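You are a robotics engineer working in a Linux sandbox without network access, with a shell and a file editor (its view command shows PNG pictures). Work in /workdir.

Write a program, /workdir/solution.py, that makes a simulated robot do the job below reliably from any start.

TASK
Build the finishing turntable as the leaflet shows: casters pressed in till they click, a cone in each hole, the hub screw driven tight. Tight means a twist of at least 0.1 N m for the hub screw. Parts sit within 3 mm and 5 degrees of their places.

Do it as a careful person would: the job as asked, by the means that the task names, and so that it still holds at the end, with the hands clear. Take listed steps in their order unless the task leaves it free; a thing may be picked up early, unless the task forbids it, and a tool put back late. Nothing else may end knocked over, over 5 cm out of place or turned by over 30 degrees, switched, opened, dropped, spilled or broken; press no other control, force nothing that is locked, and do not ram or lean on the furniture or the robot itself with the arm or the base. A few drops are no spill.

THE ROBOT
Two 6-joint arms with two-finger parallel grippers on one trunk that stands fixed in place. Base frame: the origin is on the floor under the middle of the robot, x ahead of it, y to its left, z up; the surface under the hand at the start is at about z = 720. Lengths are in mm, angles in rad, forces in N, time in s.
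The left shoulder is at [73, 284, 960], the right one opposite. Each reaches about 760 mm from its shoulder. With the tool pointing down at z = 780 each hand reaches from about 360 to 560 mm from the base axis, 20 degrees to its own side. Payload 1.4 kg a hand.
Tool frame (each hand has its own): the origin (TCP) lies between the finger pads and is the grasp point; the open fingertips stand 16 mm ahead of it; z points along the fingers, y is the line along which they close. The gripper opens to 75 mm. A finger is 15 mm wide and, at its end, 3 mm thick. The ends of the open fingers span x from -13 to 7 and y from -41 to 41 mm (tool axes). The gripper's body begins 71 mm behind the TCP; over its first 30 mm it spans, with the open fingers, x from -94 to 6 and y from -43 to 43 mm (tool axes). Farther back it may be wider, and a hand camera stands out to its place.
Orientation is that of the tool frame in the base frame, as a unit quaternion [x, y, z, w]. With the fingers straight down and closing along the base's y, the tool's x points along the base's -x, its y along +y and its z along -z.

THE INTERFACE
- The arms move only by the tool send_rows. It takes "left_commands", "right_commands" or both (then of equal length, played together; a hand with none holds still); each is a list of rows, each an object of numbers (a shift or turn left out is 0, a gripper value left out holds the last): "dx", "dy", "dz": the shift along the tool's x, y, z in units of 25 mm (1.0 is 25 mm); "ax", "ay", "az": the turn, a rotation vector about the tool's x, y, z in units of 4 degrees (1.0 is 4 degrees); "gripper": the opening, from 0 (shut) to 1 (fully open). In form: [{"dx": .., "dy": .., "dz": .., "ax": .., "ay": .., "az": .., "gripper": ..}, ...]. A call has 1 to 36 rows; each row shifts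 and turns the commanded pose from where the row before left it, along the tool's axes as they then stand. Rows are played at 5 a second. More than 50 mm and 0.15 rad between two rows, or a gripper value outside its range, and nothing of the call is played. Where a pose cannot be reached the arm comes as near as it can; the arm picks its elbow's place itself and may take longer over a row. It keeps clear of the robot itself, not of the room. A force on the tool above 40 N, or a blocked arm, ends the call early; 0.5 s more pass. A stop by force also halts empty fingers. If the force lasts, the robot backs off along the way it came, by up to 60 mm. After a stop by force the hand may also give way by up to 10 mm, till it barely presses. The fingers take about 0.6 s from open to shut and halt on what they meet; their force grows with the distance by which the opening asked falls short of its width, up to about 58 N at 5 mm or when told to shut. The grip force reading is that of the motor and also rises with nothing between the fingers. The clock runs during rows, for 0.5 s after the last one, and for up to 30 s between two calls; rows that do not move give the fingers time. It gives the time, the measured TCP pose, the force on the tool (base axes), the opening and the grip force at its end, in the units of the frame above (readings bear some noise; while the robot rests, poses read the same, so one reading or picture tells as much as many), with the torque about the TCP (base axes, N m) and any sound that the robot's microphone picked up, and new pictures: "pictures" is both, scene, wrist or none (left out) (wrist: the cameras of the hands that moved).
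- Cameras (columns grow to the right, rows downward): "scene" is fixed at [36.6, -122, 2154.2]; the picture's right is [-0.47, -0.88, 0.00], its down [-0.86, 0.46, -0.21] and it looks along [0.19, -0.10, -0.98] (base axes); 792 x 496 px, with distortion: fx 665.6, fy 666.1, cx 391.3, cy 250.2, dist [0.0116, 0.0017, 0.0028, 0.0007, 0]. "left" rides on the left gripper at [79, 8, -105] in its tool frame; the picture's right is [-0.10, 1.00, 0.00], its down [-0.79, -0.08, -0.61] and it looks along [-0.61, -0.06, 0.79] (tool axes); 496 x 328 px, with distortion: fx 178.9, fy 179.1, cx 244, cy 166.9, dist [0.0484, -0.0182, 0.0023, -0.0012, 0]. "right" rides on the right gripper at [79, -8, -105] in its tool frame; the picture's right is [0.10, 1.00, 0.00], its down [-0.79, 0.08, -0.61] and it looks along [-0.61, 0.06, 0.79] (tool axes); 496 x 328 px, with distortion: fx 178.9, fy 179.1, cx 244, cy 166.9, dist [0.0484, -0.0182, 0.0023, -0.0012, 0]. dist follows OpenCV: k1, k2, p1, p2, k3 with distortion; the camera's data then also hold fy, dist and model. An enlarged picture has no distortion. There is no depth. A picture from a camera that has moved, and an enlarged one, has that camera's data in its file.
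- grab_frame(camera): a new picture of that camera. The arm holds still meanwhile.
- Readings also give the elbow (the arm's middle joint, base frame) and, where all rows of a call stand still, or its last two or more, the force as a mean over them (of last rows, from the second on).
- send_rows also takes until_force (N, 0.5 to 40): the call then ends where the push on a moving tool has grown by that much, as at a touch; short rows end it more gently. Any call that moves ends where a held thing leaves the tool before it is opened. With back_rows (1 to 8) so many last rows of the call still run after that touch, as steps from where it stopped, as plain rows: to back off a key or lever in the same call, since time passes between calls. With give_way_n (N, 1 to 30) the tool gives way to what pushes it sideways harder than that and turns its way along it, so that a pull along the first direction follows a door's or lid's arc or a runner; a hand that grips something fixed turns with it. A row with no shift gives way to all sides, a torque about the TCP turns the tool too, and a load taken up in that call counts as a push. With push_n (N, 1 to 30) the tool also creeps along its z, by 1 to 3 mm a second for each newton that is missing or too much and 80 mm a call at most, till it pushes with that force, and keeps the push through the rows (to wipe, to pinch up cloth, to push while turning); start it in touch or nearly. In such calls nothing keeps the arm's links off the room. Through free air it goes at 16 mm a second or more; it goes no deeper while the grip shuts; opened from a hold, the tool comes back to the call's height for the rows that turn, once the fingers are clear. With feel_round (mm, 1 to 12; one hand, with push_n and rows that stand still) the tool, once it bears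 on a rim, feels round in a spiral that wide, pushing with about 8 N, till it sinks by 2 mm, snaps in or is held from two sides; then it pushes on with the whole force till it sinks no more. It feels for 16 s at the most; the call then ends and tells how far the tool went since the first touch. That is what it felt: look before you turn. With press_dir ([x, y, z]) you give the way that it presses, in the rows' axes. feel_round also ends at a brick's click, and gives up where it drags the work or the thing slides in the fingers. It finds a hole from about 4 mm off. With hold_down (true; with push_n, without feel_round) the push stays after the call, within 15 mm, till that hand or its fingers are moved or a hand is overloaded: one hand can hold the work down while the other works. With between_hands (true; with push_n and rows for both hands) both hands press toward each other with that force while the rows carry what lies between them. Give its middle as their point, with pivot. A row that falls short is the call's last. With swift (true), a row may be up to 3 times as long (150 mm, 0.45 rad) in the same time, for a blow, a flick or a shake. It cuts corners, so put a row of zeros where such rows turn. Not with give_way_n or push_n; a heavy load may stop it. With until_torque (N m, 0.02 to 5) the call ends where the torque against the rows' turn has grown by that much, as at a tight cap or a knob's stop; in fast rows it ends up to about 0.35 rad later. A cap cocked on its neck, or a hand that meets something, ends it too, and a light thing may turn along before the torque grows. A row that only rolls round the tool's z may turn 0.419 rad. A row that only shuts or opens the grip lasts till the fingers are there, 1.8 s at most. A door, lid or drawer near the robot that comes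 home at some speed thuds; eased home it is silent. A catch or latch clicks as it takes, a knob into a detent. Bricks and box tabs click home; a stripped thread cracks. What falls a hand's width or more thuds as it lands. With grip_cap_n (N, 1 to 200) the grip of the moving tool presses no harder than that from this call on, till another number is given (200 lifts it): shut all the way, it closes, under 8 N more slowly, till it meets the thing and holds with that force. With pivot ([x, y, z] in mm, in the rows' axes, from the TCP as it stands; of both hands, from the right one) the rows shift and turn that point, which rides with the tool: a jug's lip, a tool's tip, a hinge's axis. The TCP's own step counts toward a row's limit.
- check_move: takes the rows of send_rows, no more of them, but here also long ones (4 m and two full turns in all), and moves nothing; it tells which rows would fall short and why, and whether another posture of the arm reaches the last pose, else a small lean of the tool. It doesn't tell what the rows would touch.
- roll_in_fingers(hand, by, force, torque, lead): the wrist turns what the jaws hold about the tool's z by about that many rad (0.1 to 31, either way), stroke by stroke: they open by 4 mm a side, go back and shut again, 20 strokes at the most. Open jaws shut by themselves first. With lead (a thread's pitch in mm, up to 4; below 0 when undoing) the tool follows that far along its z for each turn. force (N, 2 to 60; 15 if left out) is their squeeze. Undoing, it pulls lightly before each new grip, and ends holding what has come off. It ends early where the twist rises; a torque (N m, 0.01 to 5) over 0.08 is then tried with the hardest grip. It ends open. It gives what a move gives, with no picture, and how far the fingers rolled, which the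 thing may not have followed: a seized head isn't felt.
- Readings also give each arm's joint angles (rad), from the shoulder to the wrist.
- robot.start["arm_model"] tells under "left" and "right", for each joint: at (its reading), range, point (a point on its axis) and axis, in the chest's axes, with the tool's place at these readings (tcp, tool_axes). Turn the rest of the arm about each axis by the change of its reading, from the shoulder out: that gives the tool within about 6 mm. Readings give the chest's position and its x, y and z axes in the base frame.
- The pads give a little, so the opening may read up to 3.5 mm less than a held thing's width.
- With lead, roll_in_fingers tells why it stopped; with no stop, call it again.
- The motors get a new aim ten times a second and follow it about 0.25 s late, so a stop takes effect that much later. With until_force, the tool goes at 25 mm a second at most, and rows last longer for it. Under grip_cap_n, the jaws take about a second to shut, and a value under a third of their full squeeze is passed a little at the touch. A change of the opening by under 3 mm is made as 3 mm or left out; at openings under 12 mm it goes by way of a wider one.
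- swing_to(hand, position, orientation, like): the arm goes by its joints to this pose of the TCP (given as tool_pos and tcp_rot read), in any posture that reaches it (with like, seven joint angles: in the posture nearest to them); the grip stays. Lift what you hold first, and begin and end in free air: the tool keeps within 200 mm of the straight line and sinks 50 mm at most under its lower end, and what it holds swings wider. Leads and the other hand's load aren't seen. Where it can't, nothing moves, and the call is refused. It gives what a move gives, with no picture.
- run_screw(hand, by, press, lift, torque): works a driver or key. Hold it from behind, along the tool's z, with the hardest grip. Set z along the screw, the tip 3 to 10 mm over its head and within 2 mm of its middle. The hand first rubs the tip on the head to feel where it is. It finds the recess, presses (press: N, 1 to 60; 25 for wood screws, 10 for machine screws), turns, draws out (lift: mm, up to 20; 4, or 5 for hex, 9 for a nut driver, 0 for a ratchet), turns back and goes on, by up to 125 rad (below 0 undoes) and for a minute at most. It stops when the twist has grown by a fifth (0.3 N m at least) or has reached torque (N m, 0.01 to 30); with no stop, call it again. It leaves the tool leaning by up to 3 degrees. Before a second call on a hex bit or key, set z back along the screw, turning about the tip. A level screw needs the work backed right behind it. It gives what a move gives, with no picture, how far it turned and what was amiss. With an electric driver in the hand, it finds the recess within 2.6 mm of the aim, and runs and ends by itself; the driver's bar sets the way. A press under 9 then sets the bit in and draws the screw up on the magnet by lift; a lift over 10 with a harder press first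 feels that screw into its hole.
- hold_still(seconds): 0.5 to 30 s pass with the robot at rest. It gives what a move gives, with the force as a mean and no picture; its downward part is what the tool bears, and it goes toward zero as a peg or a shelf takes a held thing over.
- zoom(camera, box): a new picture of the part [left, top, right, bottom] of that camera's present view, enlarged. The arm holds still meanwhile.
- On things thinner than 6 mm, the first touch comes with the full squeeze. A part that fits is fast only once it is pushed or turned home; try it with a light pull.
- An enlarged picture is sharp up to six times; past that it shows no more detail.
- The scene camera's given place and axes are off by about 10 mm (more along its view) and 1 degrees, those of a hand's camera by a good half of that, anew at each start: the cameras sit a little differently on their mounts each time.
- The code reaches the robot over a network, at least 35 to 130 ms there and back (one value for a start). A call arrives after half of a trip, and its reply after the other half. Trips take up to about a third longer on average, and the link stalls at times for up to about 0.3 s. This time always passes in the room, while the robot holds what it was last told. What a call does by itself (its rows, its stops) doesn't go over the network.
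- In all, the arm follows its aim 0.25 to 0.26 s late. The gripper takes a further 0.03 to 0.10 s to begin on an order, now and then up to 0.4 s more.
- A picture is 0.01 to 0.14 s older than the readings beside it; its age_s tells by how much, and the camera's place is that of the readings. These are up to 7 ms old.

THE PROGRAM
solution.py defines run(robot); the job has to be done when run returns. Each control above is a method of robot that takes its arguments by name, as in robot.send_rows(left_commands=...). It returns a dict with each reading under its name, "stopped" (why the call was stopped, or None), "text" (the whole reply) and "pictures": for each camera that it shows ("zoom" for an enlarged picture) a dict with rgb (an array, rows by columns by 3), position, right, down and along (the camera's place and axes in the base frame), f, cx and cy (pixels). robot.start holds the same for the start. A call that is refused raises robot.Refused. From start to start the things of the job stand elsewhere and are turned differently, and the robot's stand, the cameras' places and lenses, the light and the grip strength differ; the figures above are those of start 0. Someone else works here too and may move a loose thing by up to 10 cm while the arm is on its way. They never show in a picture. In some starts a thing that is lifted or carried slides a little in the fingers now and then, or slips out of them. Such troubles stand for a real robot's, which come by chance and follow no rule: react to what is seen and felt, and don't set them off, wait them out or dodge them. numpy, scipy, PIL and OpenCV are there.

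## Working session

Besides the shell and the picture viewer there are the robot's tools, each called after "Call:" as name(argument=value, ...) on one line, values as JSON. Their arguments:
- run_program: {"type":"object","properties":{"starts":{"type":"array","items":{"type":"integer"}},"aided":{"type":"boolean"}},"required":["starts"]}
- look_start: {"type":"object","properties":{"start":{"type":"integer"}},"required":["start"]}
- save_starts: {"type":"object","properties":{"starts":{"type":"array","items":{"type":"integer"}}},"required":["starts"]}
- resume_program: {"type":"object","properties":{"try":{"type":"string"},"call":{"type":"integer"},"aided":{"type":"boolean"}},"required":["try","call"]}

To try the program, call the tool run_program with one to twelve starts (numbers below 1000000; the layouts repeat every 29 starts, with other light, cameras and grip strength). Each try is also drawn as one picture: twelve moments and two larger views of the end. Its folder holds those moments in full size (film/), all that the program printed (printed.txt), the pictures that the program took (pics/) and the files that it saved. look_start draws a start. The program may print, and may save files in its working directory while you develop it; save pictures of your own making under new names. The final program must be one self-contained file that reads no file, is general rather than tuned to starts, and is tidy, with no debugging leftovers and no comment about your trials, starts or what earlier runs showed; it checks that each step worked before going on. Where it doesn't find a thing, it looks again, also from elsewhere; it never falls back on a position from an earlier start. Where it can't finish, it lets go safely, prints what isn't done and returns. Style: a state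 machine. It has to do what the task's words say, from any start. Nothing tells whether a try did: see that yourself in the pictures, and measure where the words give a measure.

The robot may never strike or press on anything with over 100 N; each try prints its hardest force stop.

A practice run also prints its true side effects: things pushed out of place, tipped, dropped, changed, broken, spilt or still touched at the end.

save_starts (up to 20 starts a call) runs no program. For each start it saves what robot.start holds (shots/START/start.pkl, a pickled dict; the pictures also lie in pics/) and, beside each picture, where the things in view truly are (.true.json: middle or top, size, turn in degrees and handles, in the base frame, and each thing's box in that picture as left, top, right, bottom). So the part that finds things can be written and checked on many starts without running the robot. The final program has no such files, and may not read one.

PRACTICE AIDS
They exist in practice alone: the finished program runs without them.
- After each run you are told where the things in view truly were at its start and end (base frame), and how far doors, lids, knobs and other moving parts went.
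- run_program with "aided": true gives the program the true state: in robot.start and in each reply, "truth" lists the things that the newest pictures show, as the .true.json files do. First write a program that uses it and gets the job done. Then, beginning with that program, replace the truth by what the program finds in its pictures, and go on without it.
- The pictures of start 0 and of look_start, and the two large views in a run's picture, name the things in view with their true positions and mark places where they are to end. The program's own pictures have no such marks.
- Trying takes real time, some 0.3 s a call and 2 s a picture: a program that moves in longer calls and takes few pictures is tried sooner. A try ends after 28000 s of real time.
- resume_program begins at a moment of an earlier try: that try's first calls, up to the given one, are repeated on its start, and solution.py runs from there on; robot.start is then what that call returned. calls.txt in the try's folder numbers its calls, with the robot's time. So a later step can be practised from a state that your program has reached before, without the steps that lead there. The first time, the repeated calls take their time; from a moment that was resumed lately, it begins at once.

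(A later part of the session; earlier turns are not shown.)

```bash
cd /workdir && wc -l src/*.py && cat src/n_job.py
```

```text
   160 src/a_geometry.py
   263 src/c_view.py
   288 src/d_shapes.py
   162 src/e_calibration.py
   175 src/f_plates.py
   219 src/g_arm.py
   221 src/h_scene.py
   184 src/i_parts.py
   143 src/j_pilot.py
   226 src/k_hand.py
   211 src/l_cell.py
   107 src/m_plan.py
   577 src/n_job.py
  2936 total
# ---------------------------------------------------------------- the job, as a state machine

class State(Enum):
    SURVEY = auto()
    CHOOSE = auto()
    SEARCH = auto()
    EXAMINE = auto()
    PLAN = auto()
    TAKE = auto()
    CARRY = auto()
    SET_DOWN = auto()
    INSERT = auto()
    CLICK = auto()
    CHECK = auto()
    REVIEW = auto()
    FETCH_DRIVER = auto()
    SEAT_BIT = auto()
    DRIVE = auto()
    RETURN_DRIVER = auto()
    FINISH = auto()
    RECOVER = auto()
    GIVE_UP = auto()
    DONE = auto()


def leaflet(scene):
    """All seats, in the leaflet's order."""
    return ([Seat(scene, CASTER, BASE, (*hole, 11), 10, 10) for hole in BASE.holes]
            + [Seat(scene, SLEEVE, BASE, (0, 0, 21), 46), Seat(scene, PLATTER, BASE, (0, 0, 35), 32)]
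            + [Seat(scene, CONE, PLATTER, (*hole, 4), 8, 8) for hole in PLATTER.holes]
            + [Seat(scene, WASHER, PLATTER, (0, 0, 28.4), 3.6), Seat(scene, SCREW, PLATTER, (0, 0, 28), 9.4, 9.4)])


class Job:
    """Each state is a method of the same name that does one step, checks it, and gives the next state.
    Trouble in any of them leads to RECOVER."""

    PECKS = np.array([[(0, 0), (0, 0), (0, 0), (1, 0), (-1, 0), (0, 1), (0, -1)],
                      [(0, 0), (0, 0), (2, 0), (-2, 0), (1, 1), (-1, -1), (0, 0)],
                      [(0, 0), (1, -1), (-1, 1), (0, 2), (0, -2), (3, 0), (-3, 0)]])
    ABOVE_ALL = TABLE + 96
    THREAD = 6.6
    MOST_TROUBLES, MOST_STATES, MOST_SETBACKS, MOST_SECONDS = 45, 500, 6, 6000

    def __init__(self, robot):
        self.robot, self.cell = robot, Cell(robot)
        self.scene = self.cell.scene
        self.steps, self.filled = leaflet(self.scene), []
        self.cones, (self.washer, self.screw) = self.steps[-8:-2], self.steps[-2:]
        self.arm = self.part = self.move = self.unchecked = self.driver_home = self.driver_grasp = None
        self.places, self.setbacks, self.last_seen = [], [], np.array([450.0, -100.0, TABLE])
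        self.states = self.troubles = self.sweeps = self.searches = self.attempts = self.detours = self.drives = self.reviews_due = 0
        self.tight = self.quitting = False
        self.driven = 0.0

    def run(self, state=State.SURVEY):
        while state is not State.DONE:
            self.states += 1
            state = self.step(State.GIVE_UP if self.is_spent() and not self.quitting else state)
        missing = [f"{count} {shape.name}(s) not fitted" for shape, count in Counter(seat.shape for seat in self.free).items()]
        missing += ["the hub screw isn't tight"] * (not self.tight)
        missing += ["the driver isn't back in its block"] * (self.driver_home is not None)
        print("Not done: " + "; ".join(missing) if missing else "The turntable is built.")

    def step(self, state):
        try:
            return getattr(self, state.name.lower())()
        except (Trouble, self.robot.Refused, ValueError, IndexError) as trouble:
            print(f"{state.name}: {trouble}")
            self.troubles += 1
            if self.troubles > self.MOST_TROUBLES + 12:
                return State.DONE
            if state in (State.EXAMINE, State.PLAN, State.TAKE):
                self.setbacks.append(self.part.middle)
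            if state in (State.TAKE, State.INSERT, State.SET_DOWN, State.FETCH_DRIVER, State.DRIVE):
                self.arm.shunned.append(self.arm.q)
            return State.RECOVER

    def is_spent(self):
        seconds = max(arm.reply["time_s"] for arm in self.cell.arms.values())
        return self.troubles > self.MOST_TROUBLES or self.states > self.MOST_STATES or seconds > self.MOST_SECONDS

    @property
    def free(self):
        return [seat for seat in self.steps if seat not in self.filled]

    @property
    def seats(self):
        """The free seats of the leaflet's present step."""
        return [seat for seat in self.free if seat.shape is self.free[0].shape]

    @property
    def wanted(self):
        return Counter(seat.shape for seat in self.free if seat.shape is not PLATTER)

    def use(self, arm):
        self.arm = arm
        self.cell.make_way(arm)
        return arm

    def setbacks_at(self, part):
        return sum(length(part.middle - place) < 20 for place in self.setbacks)

    def fill(self, seat):
        """Count a seat as filled, and make a fresh start for the next one."""
        self.filled += [seat] * (seat not in self.filled)
        self.scene.fitted += [seat] * (seat not in self.scene.fitted and seat.shape is not PLATTER)
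        self.searches = self.detours = 0
        for arm in self.cell.arms.values():
            arm.shunned = []

    def unfill(self, seat, offset=None):
        """Count the part at a seat, or off it by a pose in the seat's axes, as a loose one again."""
        print(f"the {seat.shape.name} doesn't sit in its place")
        self.filled = [other for other in self.filled if other is not seat]
        self.scene.fitted.remove(seat)
        self.part = Thing(seat.shape, seat.pose if offset is None else seat.pose @ offset, 2.0)
        self.scene.loose.append(self.part)

    def miss(self, part):
        """Note that a part is gone from where it was, so that the search for it begins there."""
        self.last_seen = part.middle * [1, 1, 0] + [0, 0, TABLE]
        self.places.insert(0, self.last_seen)

    def notice(self, views, near, radius):
        """Find the loose parts round a point. A cone that stands in one of the mounted platter's holes isn't loose."""
        self.cell.notice(views, self.wanted, near, radius)
        if self.cell.level_of(PLATTER) == TABLE:
            return
        for part in [part for part in self.scene.loose if part.shape is CONE and tilt_of(part.pose) < 6]:
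            foot = place(inverse(self.scene.fixtures[PLATTER].pose) @ part.pose)
            if abs(length(foot[:2]) - length(PLATTER.holes[0])) < 4 and abs(foot[2] - self.cones[0].foot[2]) < 3.5:
                self.scene.loose.remove(part)
                for seat in self.cones:
                    if length(seat.middle - part.middle) < 8:
                        self.fill(seat)

    # ------------------------------------------------------------ finding parts

    def survey(self):
        cell = self.cell
        if self.sweeps == 3:
            return State.GIVE_UP
        self.sweeps += 1
        for arm in cell.arms.values():
            arm.swing(arm.parked)
        cell.calibrate(cell.sweep(15 * (self.sweeps - 1)))
        cell.place_fixtures()
        if any(shape not in self.scene.fixtures for shape in (BASE, PLATTER, DRIVER)):
            return State.SURVEY
        cell.study_base()
        cell.place_fixtures()
        cell.notice(cell.survey, self.wanted, np.array([200.0, -130.0, TABLE]), 720, 0.15)
        cell.survey = None
        return State.CHOOSE

    def choose(self):
        things = [*self.scene.loose, *self.scene.fixtures.values()] if self.free else []
        parts = [part for part in things if part.shape is self.free[0].shape and self.setbacks_at(part) < self.MOST_SETBACKS]
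        if self.reviews_due and not any(part.shape is CONE for part in parts):
            return State.REVIEW
        if not self.free:
            return State.FINISH if self.tight else State.FETCH_DRIVER
        if not parts:
            return State.GIVE_UP if self.free[0].shape is PLATTER else State.SEARCH

        def difficulty(part):
            nearest = min((length(other.middle - part.middle) for other in self.scene.loose if other is not part), default=99)
            return 3 * self.setbacks_at(part) + (tilt_of(part.pose) > 20) + (nearest < 50) - part.agreement

        self.part = min(parts, key=difficulty)
        return State.EXAMINE

    def search(self):
        """Look closely at the next place where a missing part may lie: first where one was lost, then all over."""
        if not self.places:
            if self.searches == 2:
                return State.GIVE_UP
            self.searches += 1
            spots = grid([280, 450, 620], np.arange(-700, 420, 170) + 60 * self.searches, [TABLE])
            self.places = [spot for spot in spots if self.scene.has_room_near(spot)]
        self.places.sort(key=lambda spot: length(spot - self.last_seen))
        target = self.places.pop(0)
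        try:
            views = [self.cell.sight(target, 290, 170, slant=10 + 12 * (self.searches // 2))]
        except NoWay:
            return State.SEARCH
        views += [self.cell.arms[views[0].hand].look(spot, 80) for spot in target + grid([-60, 60], [-60, 60], [0])]
        self.notice(views, target, 150)
        return State.CHOOSE

    def examine(self):
        """Look closely at the chosen part and its neighbours. One view will do for a part that stands upright
        where it was expected."""
        cell, part, views, filled = self.cell, self.part, [], len(self.filled)
        if part.shape is PLATTER:
            if not cell.track(PLATTER, cell.sight(part.middle, 280, 130, slant=15), 10):
                cell.refind(PLATTER)
        else:
            for slant in (28, 12):
                views.append(cell.sight(part.middle, 170, 55, slant=slant, unlike=views, apart=30, skip=[part, *self.scene.loose]))
                if tilt_of(part.pose) < 5 or len(views) == 2:
                    self.notice(views, part.middle, 60)
                    found = min((other for other in self.scene.loose if other.shape is part.shape),
                                key=lambda other: length(other.middle - part.middle), default=None)
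                    gap = length(found.middle - part.middle) if found else np.inf
                    if gap < 5 and tilt_of(found.pose) < 3 and found.agreement > 0.6:
                        break
            if len(self.filled) > filled:
                return State.CHOOSE
            if gap > 30:
                self.setbacks += [part.middle] * 2
                if part.agreement < 0.5:
                    return State.CHOOSE
                self.miss(part)
                return State.SEARCH
            self.part = found
        return State.PLAN

    def plan(self):
        cell, part = self.cell, self.part
        self.move = plan_move(cell, part, {arm: arm.takings(part) for arm in cell.arms.values()}, self.seats, 5 * self.detours)
        if self.move is None or self.move.cost > DEAD_END:
            raise Trouble(f"no hand can move the {part.shape.name} at {part.middle.round()}")
        return State.TAKE

    # ------------------------------------------------------------ moving parts

    def take(self):
        arm, part, move = self.use(self.move.arm), self.part, self.move
        if part.shape is not PLATTER:
            part.pose = move.taking @ move.grasp
        offset = place(move.taking @ shift(*arm.FINGERTIPS)) - part.middle
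        arm.hover(move.taking, 30, 40, arm.widest(move.taking, part, move.opening))
        self.cell.follow_part(arm, part)
        arm.move(placed(move.taking, part.middle + offset + [0, 0, 3]) @ shift(*-arm.FINGERTIPS), 10)
        self.cell.follow_part(arm, part)
        arm.steer(part.middle + offset, arm.FINGERTIPS, (0.9, 0.8, 1.2))
        if length(place(arm.pose @ shift(*arm.FINGERTIPS)) - part.middle - offset) > 4.5:
            raise Trouble(f"the fingers don't get round the {part.shape.name}")
        arm.grip(part)
        self.attempts = 0
        arm.rise(30, 25)
        return State.CARRY

    def carry(self):
        """Bring the held part over a free seat, or over a free spot of the table, as suits the way it is held."""
        cell, arm = self.cell, self.use(self.arm)
        support = arm.inspect()
        part, ways = Thing(arm.held.shape, arm.pose @ arm.held.pose), {arm: arm.holding()}
        tries = 0 if support < 0.3 else 1 if support < 0.53 and part.shape is CONE else len(self.PECKS)
        if self.attempts < tries and not self.quitting:
            self.move = plan_move(cell, part, ways, self.seats, 5 * self.detours + 4)
        else:
            self.move = cheapest(detours(cell, part, ways, self.seats))
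        self.move = self.move or plan_shedding(cell, arm)
        seat = self.move.seat
        if seat is None:
            arm.hover(self.move.setting, 30, 50)
            return State.SET_DOWN
        planned, plate = seat.middle, self.scene.fixtures[seat.plate]
        arm.hover(self.move.setting, seat.entry + 22, max(seat.entry + 22, self.ABOVE_ALL - seat.pose[2, 3]))
        if part.shape is PLATTER:
            view = cell.sight(plate.middle, 320, 130, slant=58, skip=[plate])
            there = cell.fit_plate(BASE, view, 8).support > 0.4
        else:
            view = arm.look(plate.middle, 130)
            there = cell.track(seat.plate, view, 10, 12)
        if not there:
            self.use(arm).park()
            cell.refind(seat.plate)
            return State.CARRY
        if part.shape is CONE and len(self.seats) > 1 and cone_votes(view, seat.pose) > 0.6:
            self.fill(seat)
            return State.CARRY
        return State.INSERT if length(seat.middle - planned) < 14 else State.CARRY

    def set_down(self):
        arm = self.arm
        goal = self.move.setting @ arm.held.pose
        arm.approach(goal)
        arm.sink_to(goal[2, 3] - 3)
        self.part = arm.let_go(arm.held.shape.width + arm.RELEASE)
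        self.detours += 1
        if self.part.shape is PLATTER:
            self.cell.place_plate(PLATTER, self.part.pose)
        else:
            self.part.agreement = 2.0
            self.scene.loose.append(self.part)
        arm.rise(30, 25)
        return State.GIVE_UP if self.quitting else State.CHOOSE

    def insert(self):
        """Aim by sight, feel for the hole, and lower the part into it. Each touch beside the hole tells the rim's
        true height, and so sharpens the aim; at the hub, the part is set beside the hole first on purpose."""
        arm, seat = self.arm, self.move.seat
        pecks = self.PECKS[self.attempts] * (2.2 if seat.shape in (PLATTER, WASHER) else 1.3)
        pecks = np.r_[[(0, 7)], pecks] if seat in (self.washer, self.screw) else pecks
        across = unit(arm.pose[:3, 1] * [1, 1, 0])
        offsets = pecks @ [np.cross(across, [0, 0, 1]), across]
        self.attempts += 1
        arm.sounds, touch = [], None
        arm.approach(shift(*offsets[0]) @ seat.mouth)
        arm.inspect()
        for offset in offsets:
            if not self.follow_seat(seat):
                return State.CARRY
            arm.aim(shift(*offset) @ seat.mouth)
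            rim = touch or seat.mouth[2, 3]
            depth = arm.peck(rim)
            if depth > (min(4.5, seat.entry - 1.3) if touch else 5.0):
                slack = 2.0 if seat is self.screw else 4.0
                if arm.lower_into(seat.pose, slack) < (seat.entry - 12 if seat.shape is SLEEVE else slack):
                    return self.release(seat)
                arm.approach(seat.mouth)
                continue
            if depth < (1.0 if touch else 4.0):
                touch = self.learn_from_touch(seat)
            arm.sink_to((touch or rim) + arm.HOVER, rows=2)
        raise Trouble(f"the {seat.shape.name} didn't go into its seat")

    def follow_seat(self, seat):
        """Follow a seat's plate with the holding hand's camera, unless the held platter hides it."""
        return seat.shape is PLATTER or self.cell.track(seat.plate, self.arm.look(self.scene.fixtures[seat.plate].middle, 130))

    def learn_from_touch(self, seat):
        """See how the held part, which stands on the seat's rim, lies to the seat; gives the height of its foot."""
        self.arm.inspect()
        if seat.shape is PLATTER:
            self.cell.relate_platter(self.arm, seat.foot[2] + seat.entry)
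        elif self.follow_seat(seat):
            self.arm.touch_at(seat.mouth[2, 3])
        return self.arm.foot[2]

    def release(self, seat):
        arm, self.unchecked = self.arm, seat
        part = arm.let_go(seat.shape.width + arm.RELEASE)
        if seat.shape is PLATTER:
            self.cell.place_plate(PLATTER, placed(part.pose, [*place(part.pose)[:2], self.cell.MOUNTED]))
            self.scene.fitted = [other for other in self.scene.fitted if other.shape is SLEEVE]
        else:
            self.scene.fitted.append(seat)
        arm.rise(30, 25)
        return State.CLICK if seat.shape is CASTER else State.CHECK

    def click(self):
        """Press a caster home with the shut fingertips, harder and harder till it clicks."""
        seat = self.unchecked
        for _ in range(3):
            if self.has_clicked():
                break
            push = cheapest(plan_push(arm, place(seat.pose @ shift(z=CASTER.height + 2))) for arm in self.cell.arms.values())
            arm = self.use(push.arm)
            arm.hover(push.pose, 12, 16, 0)
            if not self.cell.track(BASE, arm.look(self.scene.fixtures[BASE].middle, 130), 8):
                self.cell.refind(BASE)
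                return State.CLICK
            top, way = place(seat.pose @ shift(z=CASTER.height + 2)), arm.sinking(arm.FINGERTIPS)[0]
            arm.move(placed(push.pose, top - arm.HOVER * way) @ shift(*-arm.FINGERTIPS), 12)
            arm.steer(top - arm.HOVER * way, arm.FINGERTIPS, (4.0, 0.8, 0.6))
            arm.sink(arm.FINGERTIPS, place(arm.pose @ shift(*arm.FINGERTIPS))[2] - top[2], 0.012)
            for force in (12, 6, 6, 6):
                if not self.has_clicked() and place(arm.pose @ shift(*arm.FINGERTIPS))[2] > top[2] - 9:
                    arm.press([0, 0, -force], arm.FINGERTIPS, force / 12)
            arm.relax()
            arm.rise(25, 25)
        return self.conclude(self.has_clicked())

    def has_clicked(self):
        return any("snap" in arm.sounds for arm in self.cell.arms.values())

    def check(self):
        """See that the part just set in sits in its place."""
        cell, seat, platter = self.cell, self.unchecked, self.scene.fixtures[PLATTER]
        if seat.shape is PLATTER:
            if not cell.track(PLATTER, cell.sight(seat.middle, 260, 130, slant=20, skip=[platter]), 6):
                cell.refind(PLATTER)
            return self.conclude(True)
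        if seat.shape is CONE:
            view, self.reviews_due = self.arm.look(platter.middle, 130), 3
            if cell.track(PLATTER, view, 8) and cone_votes(view, seat.pose) > 0.3:
                return self.conclude(True)
            self.conclude(True)
            return State.REVIEW
        (offset,) = cell.look_into([seat])
        return self.conclude(seat.holds(offset), offset)

    def conclude(self, filled, offset=None):
        """Count the seat just worked on as filled, or its part as a loose one again, which may have been seen off it."""
        seat, self.unchecked = self.unchecked, None
        for arm in self.cell.arms.values():
            arm.sounds = []
        if filled:
            self.fill(seat)
            return State.CHOOSE
        self.unfill(seat, offset)
        return State.EXAMINE if offset is None else State.PLAN

    def review(self):
        """See which of the platter's holes truly have their cones."""
        self.reviews_due -= 1
        for seat, offset in zip(self.cones, self.cell.look_into(self.cones)):
            if seat.holds(offset) and seat not in self.filled:
                self.fill(seat)
            elif not seat.holds(offset) and seat in self.filled:
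                self.unfill(seat, offset)
        self.reviews_due = 0
        return State.CHOOSE

    # ------------------------------------------------------------ the hub screw

    @property
    def screw_pose(self):
        return self.screw.pose @ shift(z=-self.driven)

    @property
    def screw_top(self):
        return self.screw_pose @ shift(z=SCREW.height)

    def fetch_driver(self):
        driver = self.scene.fixtures[DRIVER]
        self.move = cheapest(move for arm in self.cell.arms.values()
                             for move in plan_driving(arm, driver_takings(arm, driver), place(self.screw_top)))
        if self.move is None:
            print("no hand can bring the driver to the screw")
            return State.GIVE_UP
        arm = self.use(self.move.arm)
        arm.travel(arm.joints(self.move.taking @ shift(z=-DRIVER.APPROACH)), self.move.opening)
        fit = fit_pose(DRIVER, driver.pose, [arm.look(driver.middle + [0, 0, 20], 130)], spread_matrix((1, 1, 5), (3, 3, 2)), (6, 3, 1.5, 1))
        if fit.support < 0.3:
            self.cell.refind_driver()
            raise Trouble("the driver wasn't in front of the hand")
        driver.pose = fit.pose
        T = driver.pose @ inverse(self.move.grasp)
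        arm.move(T, 15)
        arm.steer(place(T), (0, 0, 0), 1.2)
        arm.grip(driver)
        self.driver_home, self.driver_grasp = driver.pose, arm.held.pose
        arm.move(raised(arm.pose, DRIVER.DRAW), 10)
        return State.SEAT_BIT

    def seat_bit(self):
        """Lower the bit into the screw's recess, watched from two sides by the other hand."""
        cell, arm = self.cell, self.use(self.arm)
        self.drives += 1
        move = cheapest(plan_driving(arm, arm.holding(), place(self.screw_top)))
        if move is None or self.drives > 5:
            return State.GIVE_UP
        arm.hover(move.setting, 22, 26)
        watcher, posts = cell.other(arm), []
        for _ in range(2):
            posts.append(cell.sight(place(self.screw_top), 220, 130, slant=65, unlike=posts, apart=70, skip=[self.screw]))
        if cell.fit_plate(PLATTER, posts[-1], 8, 6).support < 0.3:
            self.use(arm).park()
            cell.refind(PLATTER)
            return State.SEAT_BIT
        posts, pressed = [view.q for view in posts], False
        for look in range(30):
            top, views = self.screw_top, []
            posts.reverse()
            for q in posts:
                if abs(q - watcher.q).max() > 0.05:
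                    watcher.travel(q)
                views.append(watcher.look(place(top) + [0, 0, 45], 75))
                if pin(views[-1], HEAD, self.screw_pose, [(WASHER, self.washer.pose)]) < 0.3:
                    raise Trouble("the screw's head isn't to be seen")
            arm.read(watcher.reply)
            tip, support = find_bit(views, arm.pose @ arm.held.pose, 6 if look else 16)
            if support < 0.35:
                raise Trouble("the driver's bit isn't to be seen")
            arm.held.pose = inverse(arm.pose) @ tip
            miss, way = place(tip) - place(top), arm.sinking(place(arm.held.pose))[0]
            if miss[2] < -1.4 and length(miss[:2]) < 1.5:
                return State.DRIVE
            if length((miss + way * max(miss[2], 0))[:2]) < 1.4 and miss[2] < 11 and not pressed:
                arm.sink_to(top[2, 3] - 4)
                arm.relax()
                arm.press([0, 0, -5], place(arm.held.pose), 0.8)
                pressed = True
                continue
            if pressed or miss[2] < 2:
                arm.relax()
                arm.sink_to(top[2, 3] + arm.HOVER)
            arm.aim(top, 0.7)
            pressed = False
        raise Trouble("the bit didn't go into the recess")

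    def drive(self):
        """Press the driver, which starts it, and follow the screw down till the clutch clicks."""
        arm, point = self.arm, place(self.arm.held.pose)
        start, arm.sounds = arm.foot[2], []
        down = arm.joints(raised(arm.pose, -0.5)) - arm.joints(arm.pose)
        arm.relax()
        arm.press([0, 0, -15], point, 1.0)
        for spell in range(26):
            arm.send([arm.order + down * (spell < 12)] * 8)
            if "click" in arm.sounds:
                break
            if spell in (14, 19):
                arm.press([0, 0, -2.5], point, 0.5)
        arm.relax()
        self.driven = float(np.clip(self.driven + start - arm.foot[2], 0, self.THREAD))
        self.tight = "click" in arm.sounds and self.driven > self.THREAD / 2
        arm.move(raised(arm.pose, 22), 8)
        return State.RETURN_DRIVER if self.tight else State.SEAT_BIT

    def return_driver(self):
        arm = self.use(self.arm)
        arm.held.pose = self.driver_grasp
        rim = placed(self.driver_home, [*place(self.driver_home)[:2], TABLE + BLOCK.thickness])
        arm.hover(rim @ inverse(arm.held.pose), 12, 25)
        for offset in np.r_[np.zeros((1, 3)), ring(5.5, 0, 6), ring(10.5, 0, 11), ring(15.5, 0, 16)]:
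            arm.aim(shift(*offset) @ rim, 1.0)
            arm.sink_to(rim[2, 3] - 12)
            if arm.foot[2] < rim[2, 3] - 6:
                break
            arm.sink_to(rim[2, 3] + arm.HOVER)
        else:
            raise Trouble("the bit didn't go into the block")
        arm.move(arm.upright_at(placed(rim, [*arm.foot[:2], DRIVER.REST - 2])), 10)
        arm.let_go(arm.FULL_OPENING)
        self.scene.set_fixture(DRIVER, self.driver_home)
        self.driver_home, self.reviews_due = None, 3
        arm.move(arm.pose @ shift(z=-DRIVER.APPROACH), 15)
        return State.GIVE_UP if self.quitting else State.CHOOSE

    # ------------------------------------------------------------ endings

    def finish(self):
        """Take the hands clear."""
        for arm in self.cell.arms.values():
            self.use(arm).park()
        return State.DONE

    def recover(self):
        """Find out what the hands still hold, lift them clear, and take up the job where it makes sense."""
        if self.cell.survey is not None:
            return State.GIVE_UP if self.quitting else State.SURVEY
        for arm in self.cell.arms.values():
            arm.rest(2)
            if arm.has_lost():
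                lost, arm.held = Thing(arm.held.shape, arm.pose @ arm.held.pose), None
                print(f"the {lost.shape.name} has slipped out of the {arm.hand} hand")
                self.miss(lost)
                if lost.shape is PLATTER:
                    self.scene.set_fixture(PLATTER, placed(np.eye(4), self.last_seen))
            if arm.pose[2, 3] < self.ABOVE_ALL:
                arm.relax()
                arm.rest(3, None if arm.held else max(arm.opening, self.move.opening if self.move else 0))
                arm.rise(self.ABOVE_ALL + 10 - arm.pose[2, 3])
        if self.quitting or self.driver_home is not None and not self.arm.held:
            return State.GIVE_UP
        if self.arm and self.arm.held:
            if self.arm.held.shape is DRIVER:
                return State.RETURN_DRIVER if self.tight else State.SEAT_BIT
            return State.CARRY
        if self.unchecked:
            return State.CLICK if self.unchecked.shape is CASTER else State.CHECK
        return State.CHOOSE

    def give_up(self):
        """Put down what is held: in its place or on a free spot, and failing that, gently where it is."""
        if not self.quitting:
            self.quitting, self.troubles = True, self.MOST_TROUBLES
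        arm = self.arm
        if arm and arm.held:
            if self.troubles < self.MOST_TROUBLES + 6:
                return State.RETURN_DRIVER if arm.held.shape is DRIVER else State.CARRY
            points = np.concatenate(arm.held.shape.hulls(arm.pose @ arm.held.pose))
            arm.follow(arm.joints(straight(arm.pose, raised(arm.pose, (self.scene.ground_at(points) - points[:, 2]).max()), 10)))
            arm.let_go(arm.FULL_OPENING)
            arm.rise(60)
        return State.FINISH


def run(robot):
    Job(robot).run()
```

```bash
cd /workdir && cat src/l_cell.py src/m_plan.py
```

```text
# ---------------------------------------------------------------- the robot at its table

class Cell:
    """Both arms and all that they know of the table."""

    STATIONS = ((300, 380, -3), (420, 300, 8), (500, 380, 20), (500, 130, 20), (390, 80, 13), (300, 150, -2))
    STATION_HEIGHT, TILES = 1005, ((28, 0, 244, 143), (244, 0, 460, 143))
    HOLED = (BASE, PLATTER, CASTER_TRAY, CONE_TRAY)
    MOUNTED, REACH = TABLE + 35, 780

    def __init__(self, robot):
        start = robot.start
        self.scene = Scene()
        self.calibration = Calibration({hand: inverse(read_pose(start, hand)) @ picture_pose(start["pictures"][hand])
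                                        for hand in SIDES})
        self.arms = {hand: Hand(robot, hand, self.calibration, self.scene) for hand in SIDES}
        self.survey = []

    def other(self, arm):
        return self.arms["left" if arm.hand == "right" else "right"]

    def make_way(self, arm):
        """Park the other arm unless it holds something, and tell the scene where to reckon with the arms."""
        other = self.other(arm)
        if not other.held:
            arm.note_place(arm.q)
            other.park()
        arm.note_place(arm.parked)
        other.note_place(other.q if other.held else other.parked)

    def view_of(self, arm, target, distance, radius, opening=None, **wishes):
        """A picture of a point from a well-chosen place, or None if the arm has none."""
        self.make_way(arm)
        for q in islice(arm.viewpoints(target, distance, **wishes), 4):
            try:
                arm.travel(q, opening)
            except NoWay:
                continue
            return arm.look(target, radius)
        return None

    def sight(self, target, distance, radius, **wishes):
        """A picture of a point by the nearest empty hand that gets one."""
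        arms = sorted((arm for arm in self.arms.values() if not arm.held), key=lambda arm: length(target - shoulder(arm.side)))
        for arm, eased_wishes in [(arm, more) for more in ({}, {"margin": 12}) for arm in arms]:
            view = self.view_of(arm, target, distance, radius, **{**wishes, **eased_wishes})
            if view:
                return view
        raise NoWay(f"no camera gets a sight of {target.round()}")

    # ------------------------------------------------------------ the first look round

    def sweep(self, height):
        """Pictures of the whole table from high above it."""
        views = []
        for arm in self.arms.values():
            self.make_way(arm)
            for x, y, pitch in self.STATIONS:
                pose = hand_pose([x, y * arm.side, self.STATION_HEIGHT + height], 0, pitch)
                arm.follow(arm.between(arm.q, joints_for(arm.side, pose)), arm.FULL_OPENING)
                views += [arm.picture(tile) for tile in self.TILES]
            arm.follow(arm.between(arm.q, arm.parked))
        return views

    def calibrate(self, views):
        """Learn the arms' errors from the plates that these views show, and place those plates in the scene."""
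        calibration = self.calibration
        self.survey += views
        for view in views:
            calibration.locate(view)
            holes = find_holes(view, TABLE + 18)
            for plate in self.HOLED:
                fit = find_plate(plate, view, holes, TABLE)
                if fit:
                    calibration.add(view, plate, fit)
        calibration.solve()
        for view in self.survey:
            calibration.locate(view)
        for plate, spot in calibration.latest.items():
            self.scene.set_fixture(plate, calibration.spots[spot])

    def place_fixtures(self):
        """Find the trays and the driver in the survey, and map what else stands about."""
        scene = self.scene
        for tray in (CASTER_TRAY, CONE_TRAY, HUB_TRAY):
            if tray not in self.calibration.latest:
                scene.fixtures.pop(tray, None)
                fit = find_outline(tray, self.survey, scene.covered(scene.fixtures.values(), 4), TABLE, range(0, 180, 5))
                if fit and fit.support > 0.35:
                    scene.set_fixture(tray, fit.pose)
        for shape, pose in zip((BLOCK, DRIVER), find_driver(self.survey) or ()):
            scene.set_fixture(shape, pose)
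        scene.map_clutter(self.survey)

    def study_base(self):
        """Look at the base with both hands from several sides, which ties the arms to each other."""
        for arm in self.arms.values():
            views = []
            for slant, opening in ((30, 42), (30, 20), (45, 68), (10, 75)):
                target = self.scene.fixtures[BASE].middle
                view = self.view_of(arm, target, 320, 125, opening, slant=slant, unlike=views, margin=60)
                views += [view] if view else []
            self.calibration.find_fingers(arm.hand, views)
            self.calibrate(views)

    # ------------------------------------------------------------ keeping up with things

    def level_of(self, plate):
        return self.MOUNTED if self.scene.fixtures[plate].pose[2, 3] > (TABLE + self.MOUNTED) / 2 else TABLE

    def place_plate(self, plate, pose):
        """Note a plate's pose; the base stays under a mounted platter."""
        self.scene.set_fixture(plate, pose)
        if self.level_of(plate) == self.MOUNTED:
            self.scene.set_fixture(BASE, placed(self.scene.fixtures[BASE].pose, [*place(pose)[:2], TABLE]))

    def fit_plate(self, plate, view, span, spin=6, pose=None):
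        """A plate's fit in a view, up to a span (mm) from a pose or from where it was. The base may have spun that
        far (degrees), and the platter by any angle."""
        pose = self.scene.fixtures[plate].pose if pose is None else pose
        seats = [seat for seat in self.scene.fitted if seat.plate is plate]
        view = view.without([hull for arm in self.arms.values() if arm.held and arm.hand != view.hand
                             for hull in arm.held.shape.hulls(arm.pose @ arm.held.pose) + FINGERS.hulls(arm.pose, arm.opening)])

        def fitted(shape, start, view):
            level = leaning([*place(start)[:2], self.level_of(plate)], np.degrees(np.arctan2(start[1, 0], start[0, 0])), 0)
            return fit_pose(shape, start, [view], spread_matrix((0.5, 0.5, 3), (3, 3, 2)), (2.5, 1.5, 1.0, 0.6), level)

        if plate is PLATTER:
            bare = view.without_yellow()
            filled = [any(np.allclose(seat.foot[:2], hole) for seat in seats) for hole in PLATTER.holes]
            start = turn_platter(view, fitted(PLATTER_RIM, next(likely_poses(PLATTER_RIM, bare, pose, span, 0)), bare).pose, filled)
        else:
            start = next(likely_poses(Laden(plate, seats), view, pose, span, spin))
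        return fitted(Laden(plate, seats), start, view)

    def track(self, plate, view, span=5.0, spin=6):
        """Follow a plate in a view; tells whether it was there. Its edges show less well from low down."""
        fit = self.fit_plate(plate, view, span, spin)
        there = fit.support > np.interp(unit(view.eye - place(fit.pose))[2], (0.4, 0.65), (0.36, 0.5))
        if there:
            self.place_plate(plate, fit.pose)
        return there

    def relate_platter(self, arm, height):
        """Place the base by how the other hand sees it lie to the held platter, which rests that high above it."""
        own = arm.pose @ arm.held.pose
        view = self.other(arm).look(place(own) - [0, 0, 20], 130)
        base = self.fit_plate(BASE, view, 6)
        view = view.without(FINGERS.hulls(arm.pose, arm.opening) + PLATTER.hulls(own)[1:])
        seen = fit_pose(PLATTER, placed(own, [*place(own)[:2], base.pose[2, 3] + height]), [view],
                        spread_matrix((0.5, 0.5, 3), (5, 5, 0.2)), (7.0, 4.0, 2.5, 1.5, 1.0))
        if min(base.support, seen.support) > 0.35:
            self.place_plate(BASE, shift(*place(own) - place(seen.pose)) @ base.pose)

    def search_plate(self, plate, view):
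        """A plate's best fit in a view, however far it has been moved."""
        shape, spin = (PLATTER_RIM, 0) if plate is PLATTER else (plate, 36)
        starts = islice(likely_poses(shape, view, self.scene.fixtures[plate].pose, 130, spin, 22), 5)
        return max((self.fit_plate(plate, view, 6, 6, start) for start in starts), key=lambda fit: fit.support * min(fit.in_sight, 0.6))

    def refind(self, plate):
        """Look for a plate that is no longer where it was."""
        views = []
        for _ in range(3):
            views.append(self.sight(self.scene.fixtures[plate].middle, 330, 230, slant=15, unlike=views, apart=25, margin=50))
            fit = self.search_plate(plate, views[-1])
            if fit.support > 0.5 and fit.in_sight > 0.4:
                return self.place_plate(plate, fit.pose)
        raise Trouble(f"the {plate.name} isn't to be seen near its last place")

    def refind_driver(self):
        views = []
        for _ in range(2):
            views.append(self.sight(self.scene.fixtures[BLOCK].middle, 380, 230, slant=40, unlike=views, margin=70,
                                    skip=[self.scene.fixtures[BLOCK], self.scene.fixtures[DRIVER]]))
        for shape, pose in zip((BLOCK, DRIVER), find_driver(views) or ()):
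            self.scene.set_fixture(shape, pose)

    def notice(self, views, wanted, near, radius, least=0.36):
        """Find the loose parts that views show round a point, in place of those known there."""
        scene = self.scene
        found = find_parts(scene, [Evidence(view, scene) for view in views], wanted, near, radius, least)
        found = [part for part in found if min(length(part.middle - shoulder(side)) for side in SIDES.values()) < self.REACH]
        scene.loose = [part for part in scene.loose if length((part.middle - near)[:2]) > 0.7 * radius
                       and all(new.distance(part.middle[None])[0] > 5 for new in found)]
        scene.loose += [Thing(part.shape, part.pose, part.agreement) for part in found]

    def follow_part(self, arm, part):
        """Fit a part anew in a picture by the hand that is about to take it."""
        if part.shape is PLATTER:
            there = self.track(PLATTER, arm.look(part.middle, 110), 8)
        else:
            pose = relocate(self.scene, part, arm.look(part.middle, 0.65 * part.shape.extent + 14))
            there = pose is not None
            part.pose = pose if there else part.pose
        if not there:
            raise Trouble(f"the {part.shape.name} isn't under the hand")

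    def look_into(self, seats):
        """For some seats of one plate: the part, if any, that pictures from two sides show at each, as a pose in the seat's axes."""
        plate, single, wide, sights = seats[0].plate, len(seats) == 1, [], []
        for _ in range(2):
            middle = np.mean([seat.middle for seat in seats], 0)
            wide.append(self.sight(middle, 190 if single else 270, 120, slant=32, unlike=wide, apart=50, skip=seats))
            if not self.track(plate, wide[-1], 8, 12):
                self.refind(plate)
                raise Trouble(f"the {plate.name} had moved")
            view = self.arms[wide[-1].hand].look(seats[0].middle, 36) if single else wide[-1]
            sights.append([view.from_frame(seat.pose) for seat in seats])
        return [seat.find(views) for seat, views in zip(seats, zip(*sights))]
# ---------------------------------------------------------------- planning

EASY, WORTH_A_DETOUR, SETTING_DOWN, DEAD_END = 7.0, 16.0, 6.0, 200.0
Push = namedtuple("Push", "cost arm pose")


def cheapest(options):
    return min(options, key=lambda option: option.cost, default=None)


def plan_move(cell, part, takings, seats, impatience):
    """The best next move for a part, given some arms' ways to take it: into one of the seats, the far
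    ones first, or onto the table as a step toward them, which costs so much more. None if there is no such move."""
    takings = {arm: ways for arm, ways in takings.items() if len(ways.costs)}
    if not takings:
        return None
    origin = shoulder(min(takings, key=lambda arm: takings[arm].costs.min()).side)
    least, moves = min(ways.costs.min() for ways in takings.values()), []
    for rank, seat in enumerate(sorted(seats, key=lambda seat: -length(seat.middle - origin))):
        for arm, ways in takings.items():
            moves += arm.transfers(part, ways, ways_round(seat.pose), 0.5 * rank, seat)
        if moves and cheapest(moves).cost < least + EASY:
            break
    if not moves or cheapest(moves).cost > least + WORTH_A_DETOUR + impatience:
        moves += detours(cell, part, takings, seats, impatience)
    return cheapest(moves)


def detours(cell, part, takings, seats, impatience=0.0):
    """Each arm's best way to set a part down on the table, with a view to the moves that must follow."""
    shape = part.shape
    spots = cell.scene.free_spots(part, (part.middle + seats[0].middle) / 2, 6)
    if not len(spots):
        return []
    spot, heading, tilt = grid(range(len(spots)), range(0, 360, 30), shape.stages).T
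    rests = leaning(np.c_[spots[spot], np.zeros(len(spot))], heading, tilt) @ shift(z=-shape.middle[0, 2])
    rests[:, 2, 3] += TABLE - shape.hulls(rests)[0][..., 2].min(1)
    rests, goals = spun(rests, [0, 180]), np.concatenate([ways_round(seat.pose)[::2] for seat in seats[::2]])
    tables = []
    for arm in cell.arms.values():
        grasps, pad_cost = arm.grasps(shape, 2, 10)
        there = arm.ease_table(rests, grasps, shape.width + 14, [part])[1].reshape(len(grasps), -1, 2).min(2)
        tables.append((there, pad_cost, arm.ease_table(goals, grasps, shape.width + arm.RELEASE, [part], seated=True)[1].min(1)))
    there, pad_cost, home = (np.concatenate(column) for column in zip(*tables))
    stop = SETTING_DOWN + 3.0 * (tilt == 0) * (shape in (CONE, CASTER))
    further = np.full(len(tilt), DEAD_END)
    for _ in range(3):
        onward = np.minimum(home, (there + further).min(1))
        further = np.minimum(stop + (there + (pad_cost + onward)[:, None]).min(0), DEAD_END)
    return [move for arm, ways in takings.items() for move in arm.transfers(part, ways.thinned(), rests, np.repeat(further, 2) + impatience)]


def plan_shedding(cell, arm):
    """A way to bring the held part down to the table anyhow, as near to one of its rests as the hand allows."""
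    part = Thing(arm.held.shape, arm.pose @ arm.held.pose)
    spots = np.r_[cell.scene.free_spots(part, part.middle, 8), [part.middle[:2]]]
    spot, yaw, pitch = grid(range(len(spots)), range(0, 360, 30), range(-40, 56, 4)).T
    T = hand_pose(np.c_[spots[spot], np.zeros(len(spot))], yaw, pitch)
    fingers, opening = FINGERS.spheres(arm.opening), part.shape.width + arm.RELEASE
    T[:, 2, 3] = TABLE + 1 - np.minimum(arm.held.shape.hulls(T @ arm.held.pose)[0][..., 2].min(1),
                                        (carry(T, fingers[:, :3])[..., 2] - fingers[:, 3]).min(1))
    costs = arm.ease(T, opening) + abs(tilt_of(T @ arm.held.pose)[:, None] - part.shape.stages).min(1)
    return Transfer(arm, costs.min(), arm.holding()[0], T[costs.argmin()], None)


def plan_push(arm, point):
    """The best pose for pressing down on a point with the shut fingertips."""
    yaw, pitch = grid(np.arange(0, 360, 15), np.arange(-10, 31, 5)).T
    T = hand_pose(point, yaw, pitch) @ shift(*-arm.FINGERTIPS)
    cost = arm.ease(raised(T, 6), 0) + (pitch / 8) ** 2 + 0.5 * length(joints_for(arm.side, T) - arm.q)
    return Push(cost.min(), arm, T[cost.argmin()])


def driver_cost(arm, T, opening, strain=0.0):
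    """The cost of tool poses for working with the driver, which may be pressed down with a force (N)."""
    q, fine = arm.reaches(T, 0.02)
    cost = np.full(len(T), np.inf)
    if fine.any():
        q = q[fine]
        pressed = q + arm.jacobian(q, [0, 0, 0])[..., 5] * -1e-3 * strain / arm.STIFFNESS
        gaps = np.minimum(arm.clearance(q, opening), arm.clearance(pressed, opening))
        cost[fine] = arm.awkwardness(q) + np.where(gaps > 2, 0.04 * np.maximum(15 - gaps, 0) ** 2, np.inf)
    return cost


def plan_driving(arm, takings, top):
    """The best way to stand the driver on the screw's top, given some ways to take it."""
    T = spun(placed(np.eye(4), top), np.arange(0, 360, 10)) @ inverse(takings.grasps)[:, None]
    flat = T.reshape(-1, 4, 4)
    costs = driver_cost(arm, flat, DRIVER.width, 20.0) + np.where(arm.reaches(raised(flat, 30), 0.0)[1], 0, np.inf)
    costs = costs.reshape(T.shape[:2]) + takings.costs[:, None]
    if not np.isfinite(costs).any():
        return []
    row, column = np.unravel_index(costs.argmin(), costs.shape)
    return [Transfer(arm, costs[row, column], takings[row], T[row, column], None)]


def driver_takings(arm, driver):
    """Ways to take the driver by its body from the side and to draw it out of its block."""
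    height, pitch, heading = grid(DRIVER.grips, range(40, 76, 5), range(0, 360, 90)).T
    grasps = inverse(shift(z=height) @ hand_pose(np.zeros(3), heading, pitch) @ shift(z=-2))
    T = driver.pose @ inverse(grasps)
    costs = driver_cost(arm, T, 60) + ((pitch - 55) / 15) ** 2 + 3 * (heading % 180 > 0)
    for other in (raised(T, DRIVER.DRAW), T @ shift(z=-DRIVER.APPROACH)):
        q, fine = arm.reaches(other, 0.0)
        costs += np.where(fine, 0.5 * arm.awkwardness(q), np.inf)
    return Takings(costs, grasps, T, np.full(len(T), arm.FULL_OPENING))[np.isfinite(costs)]
```

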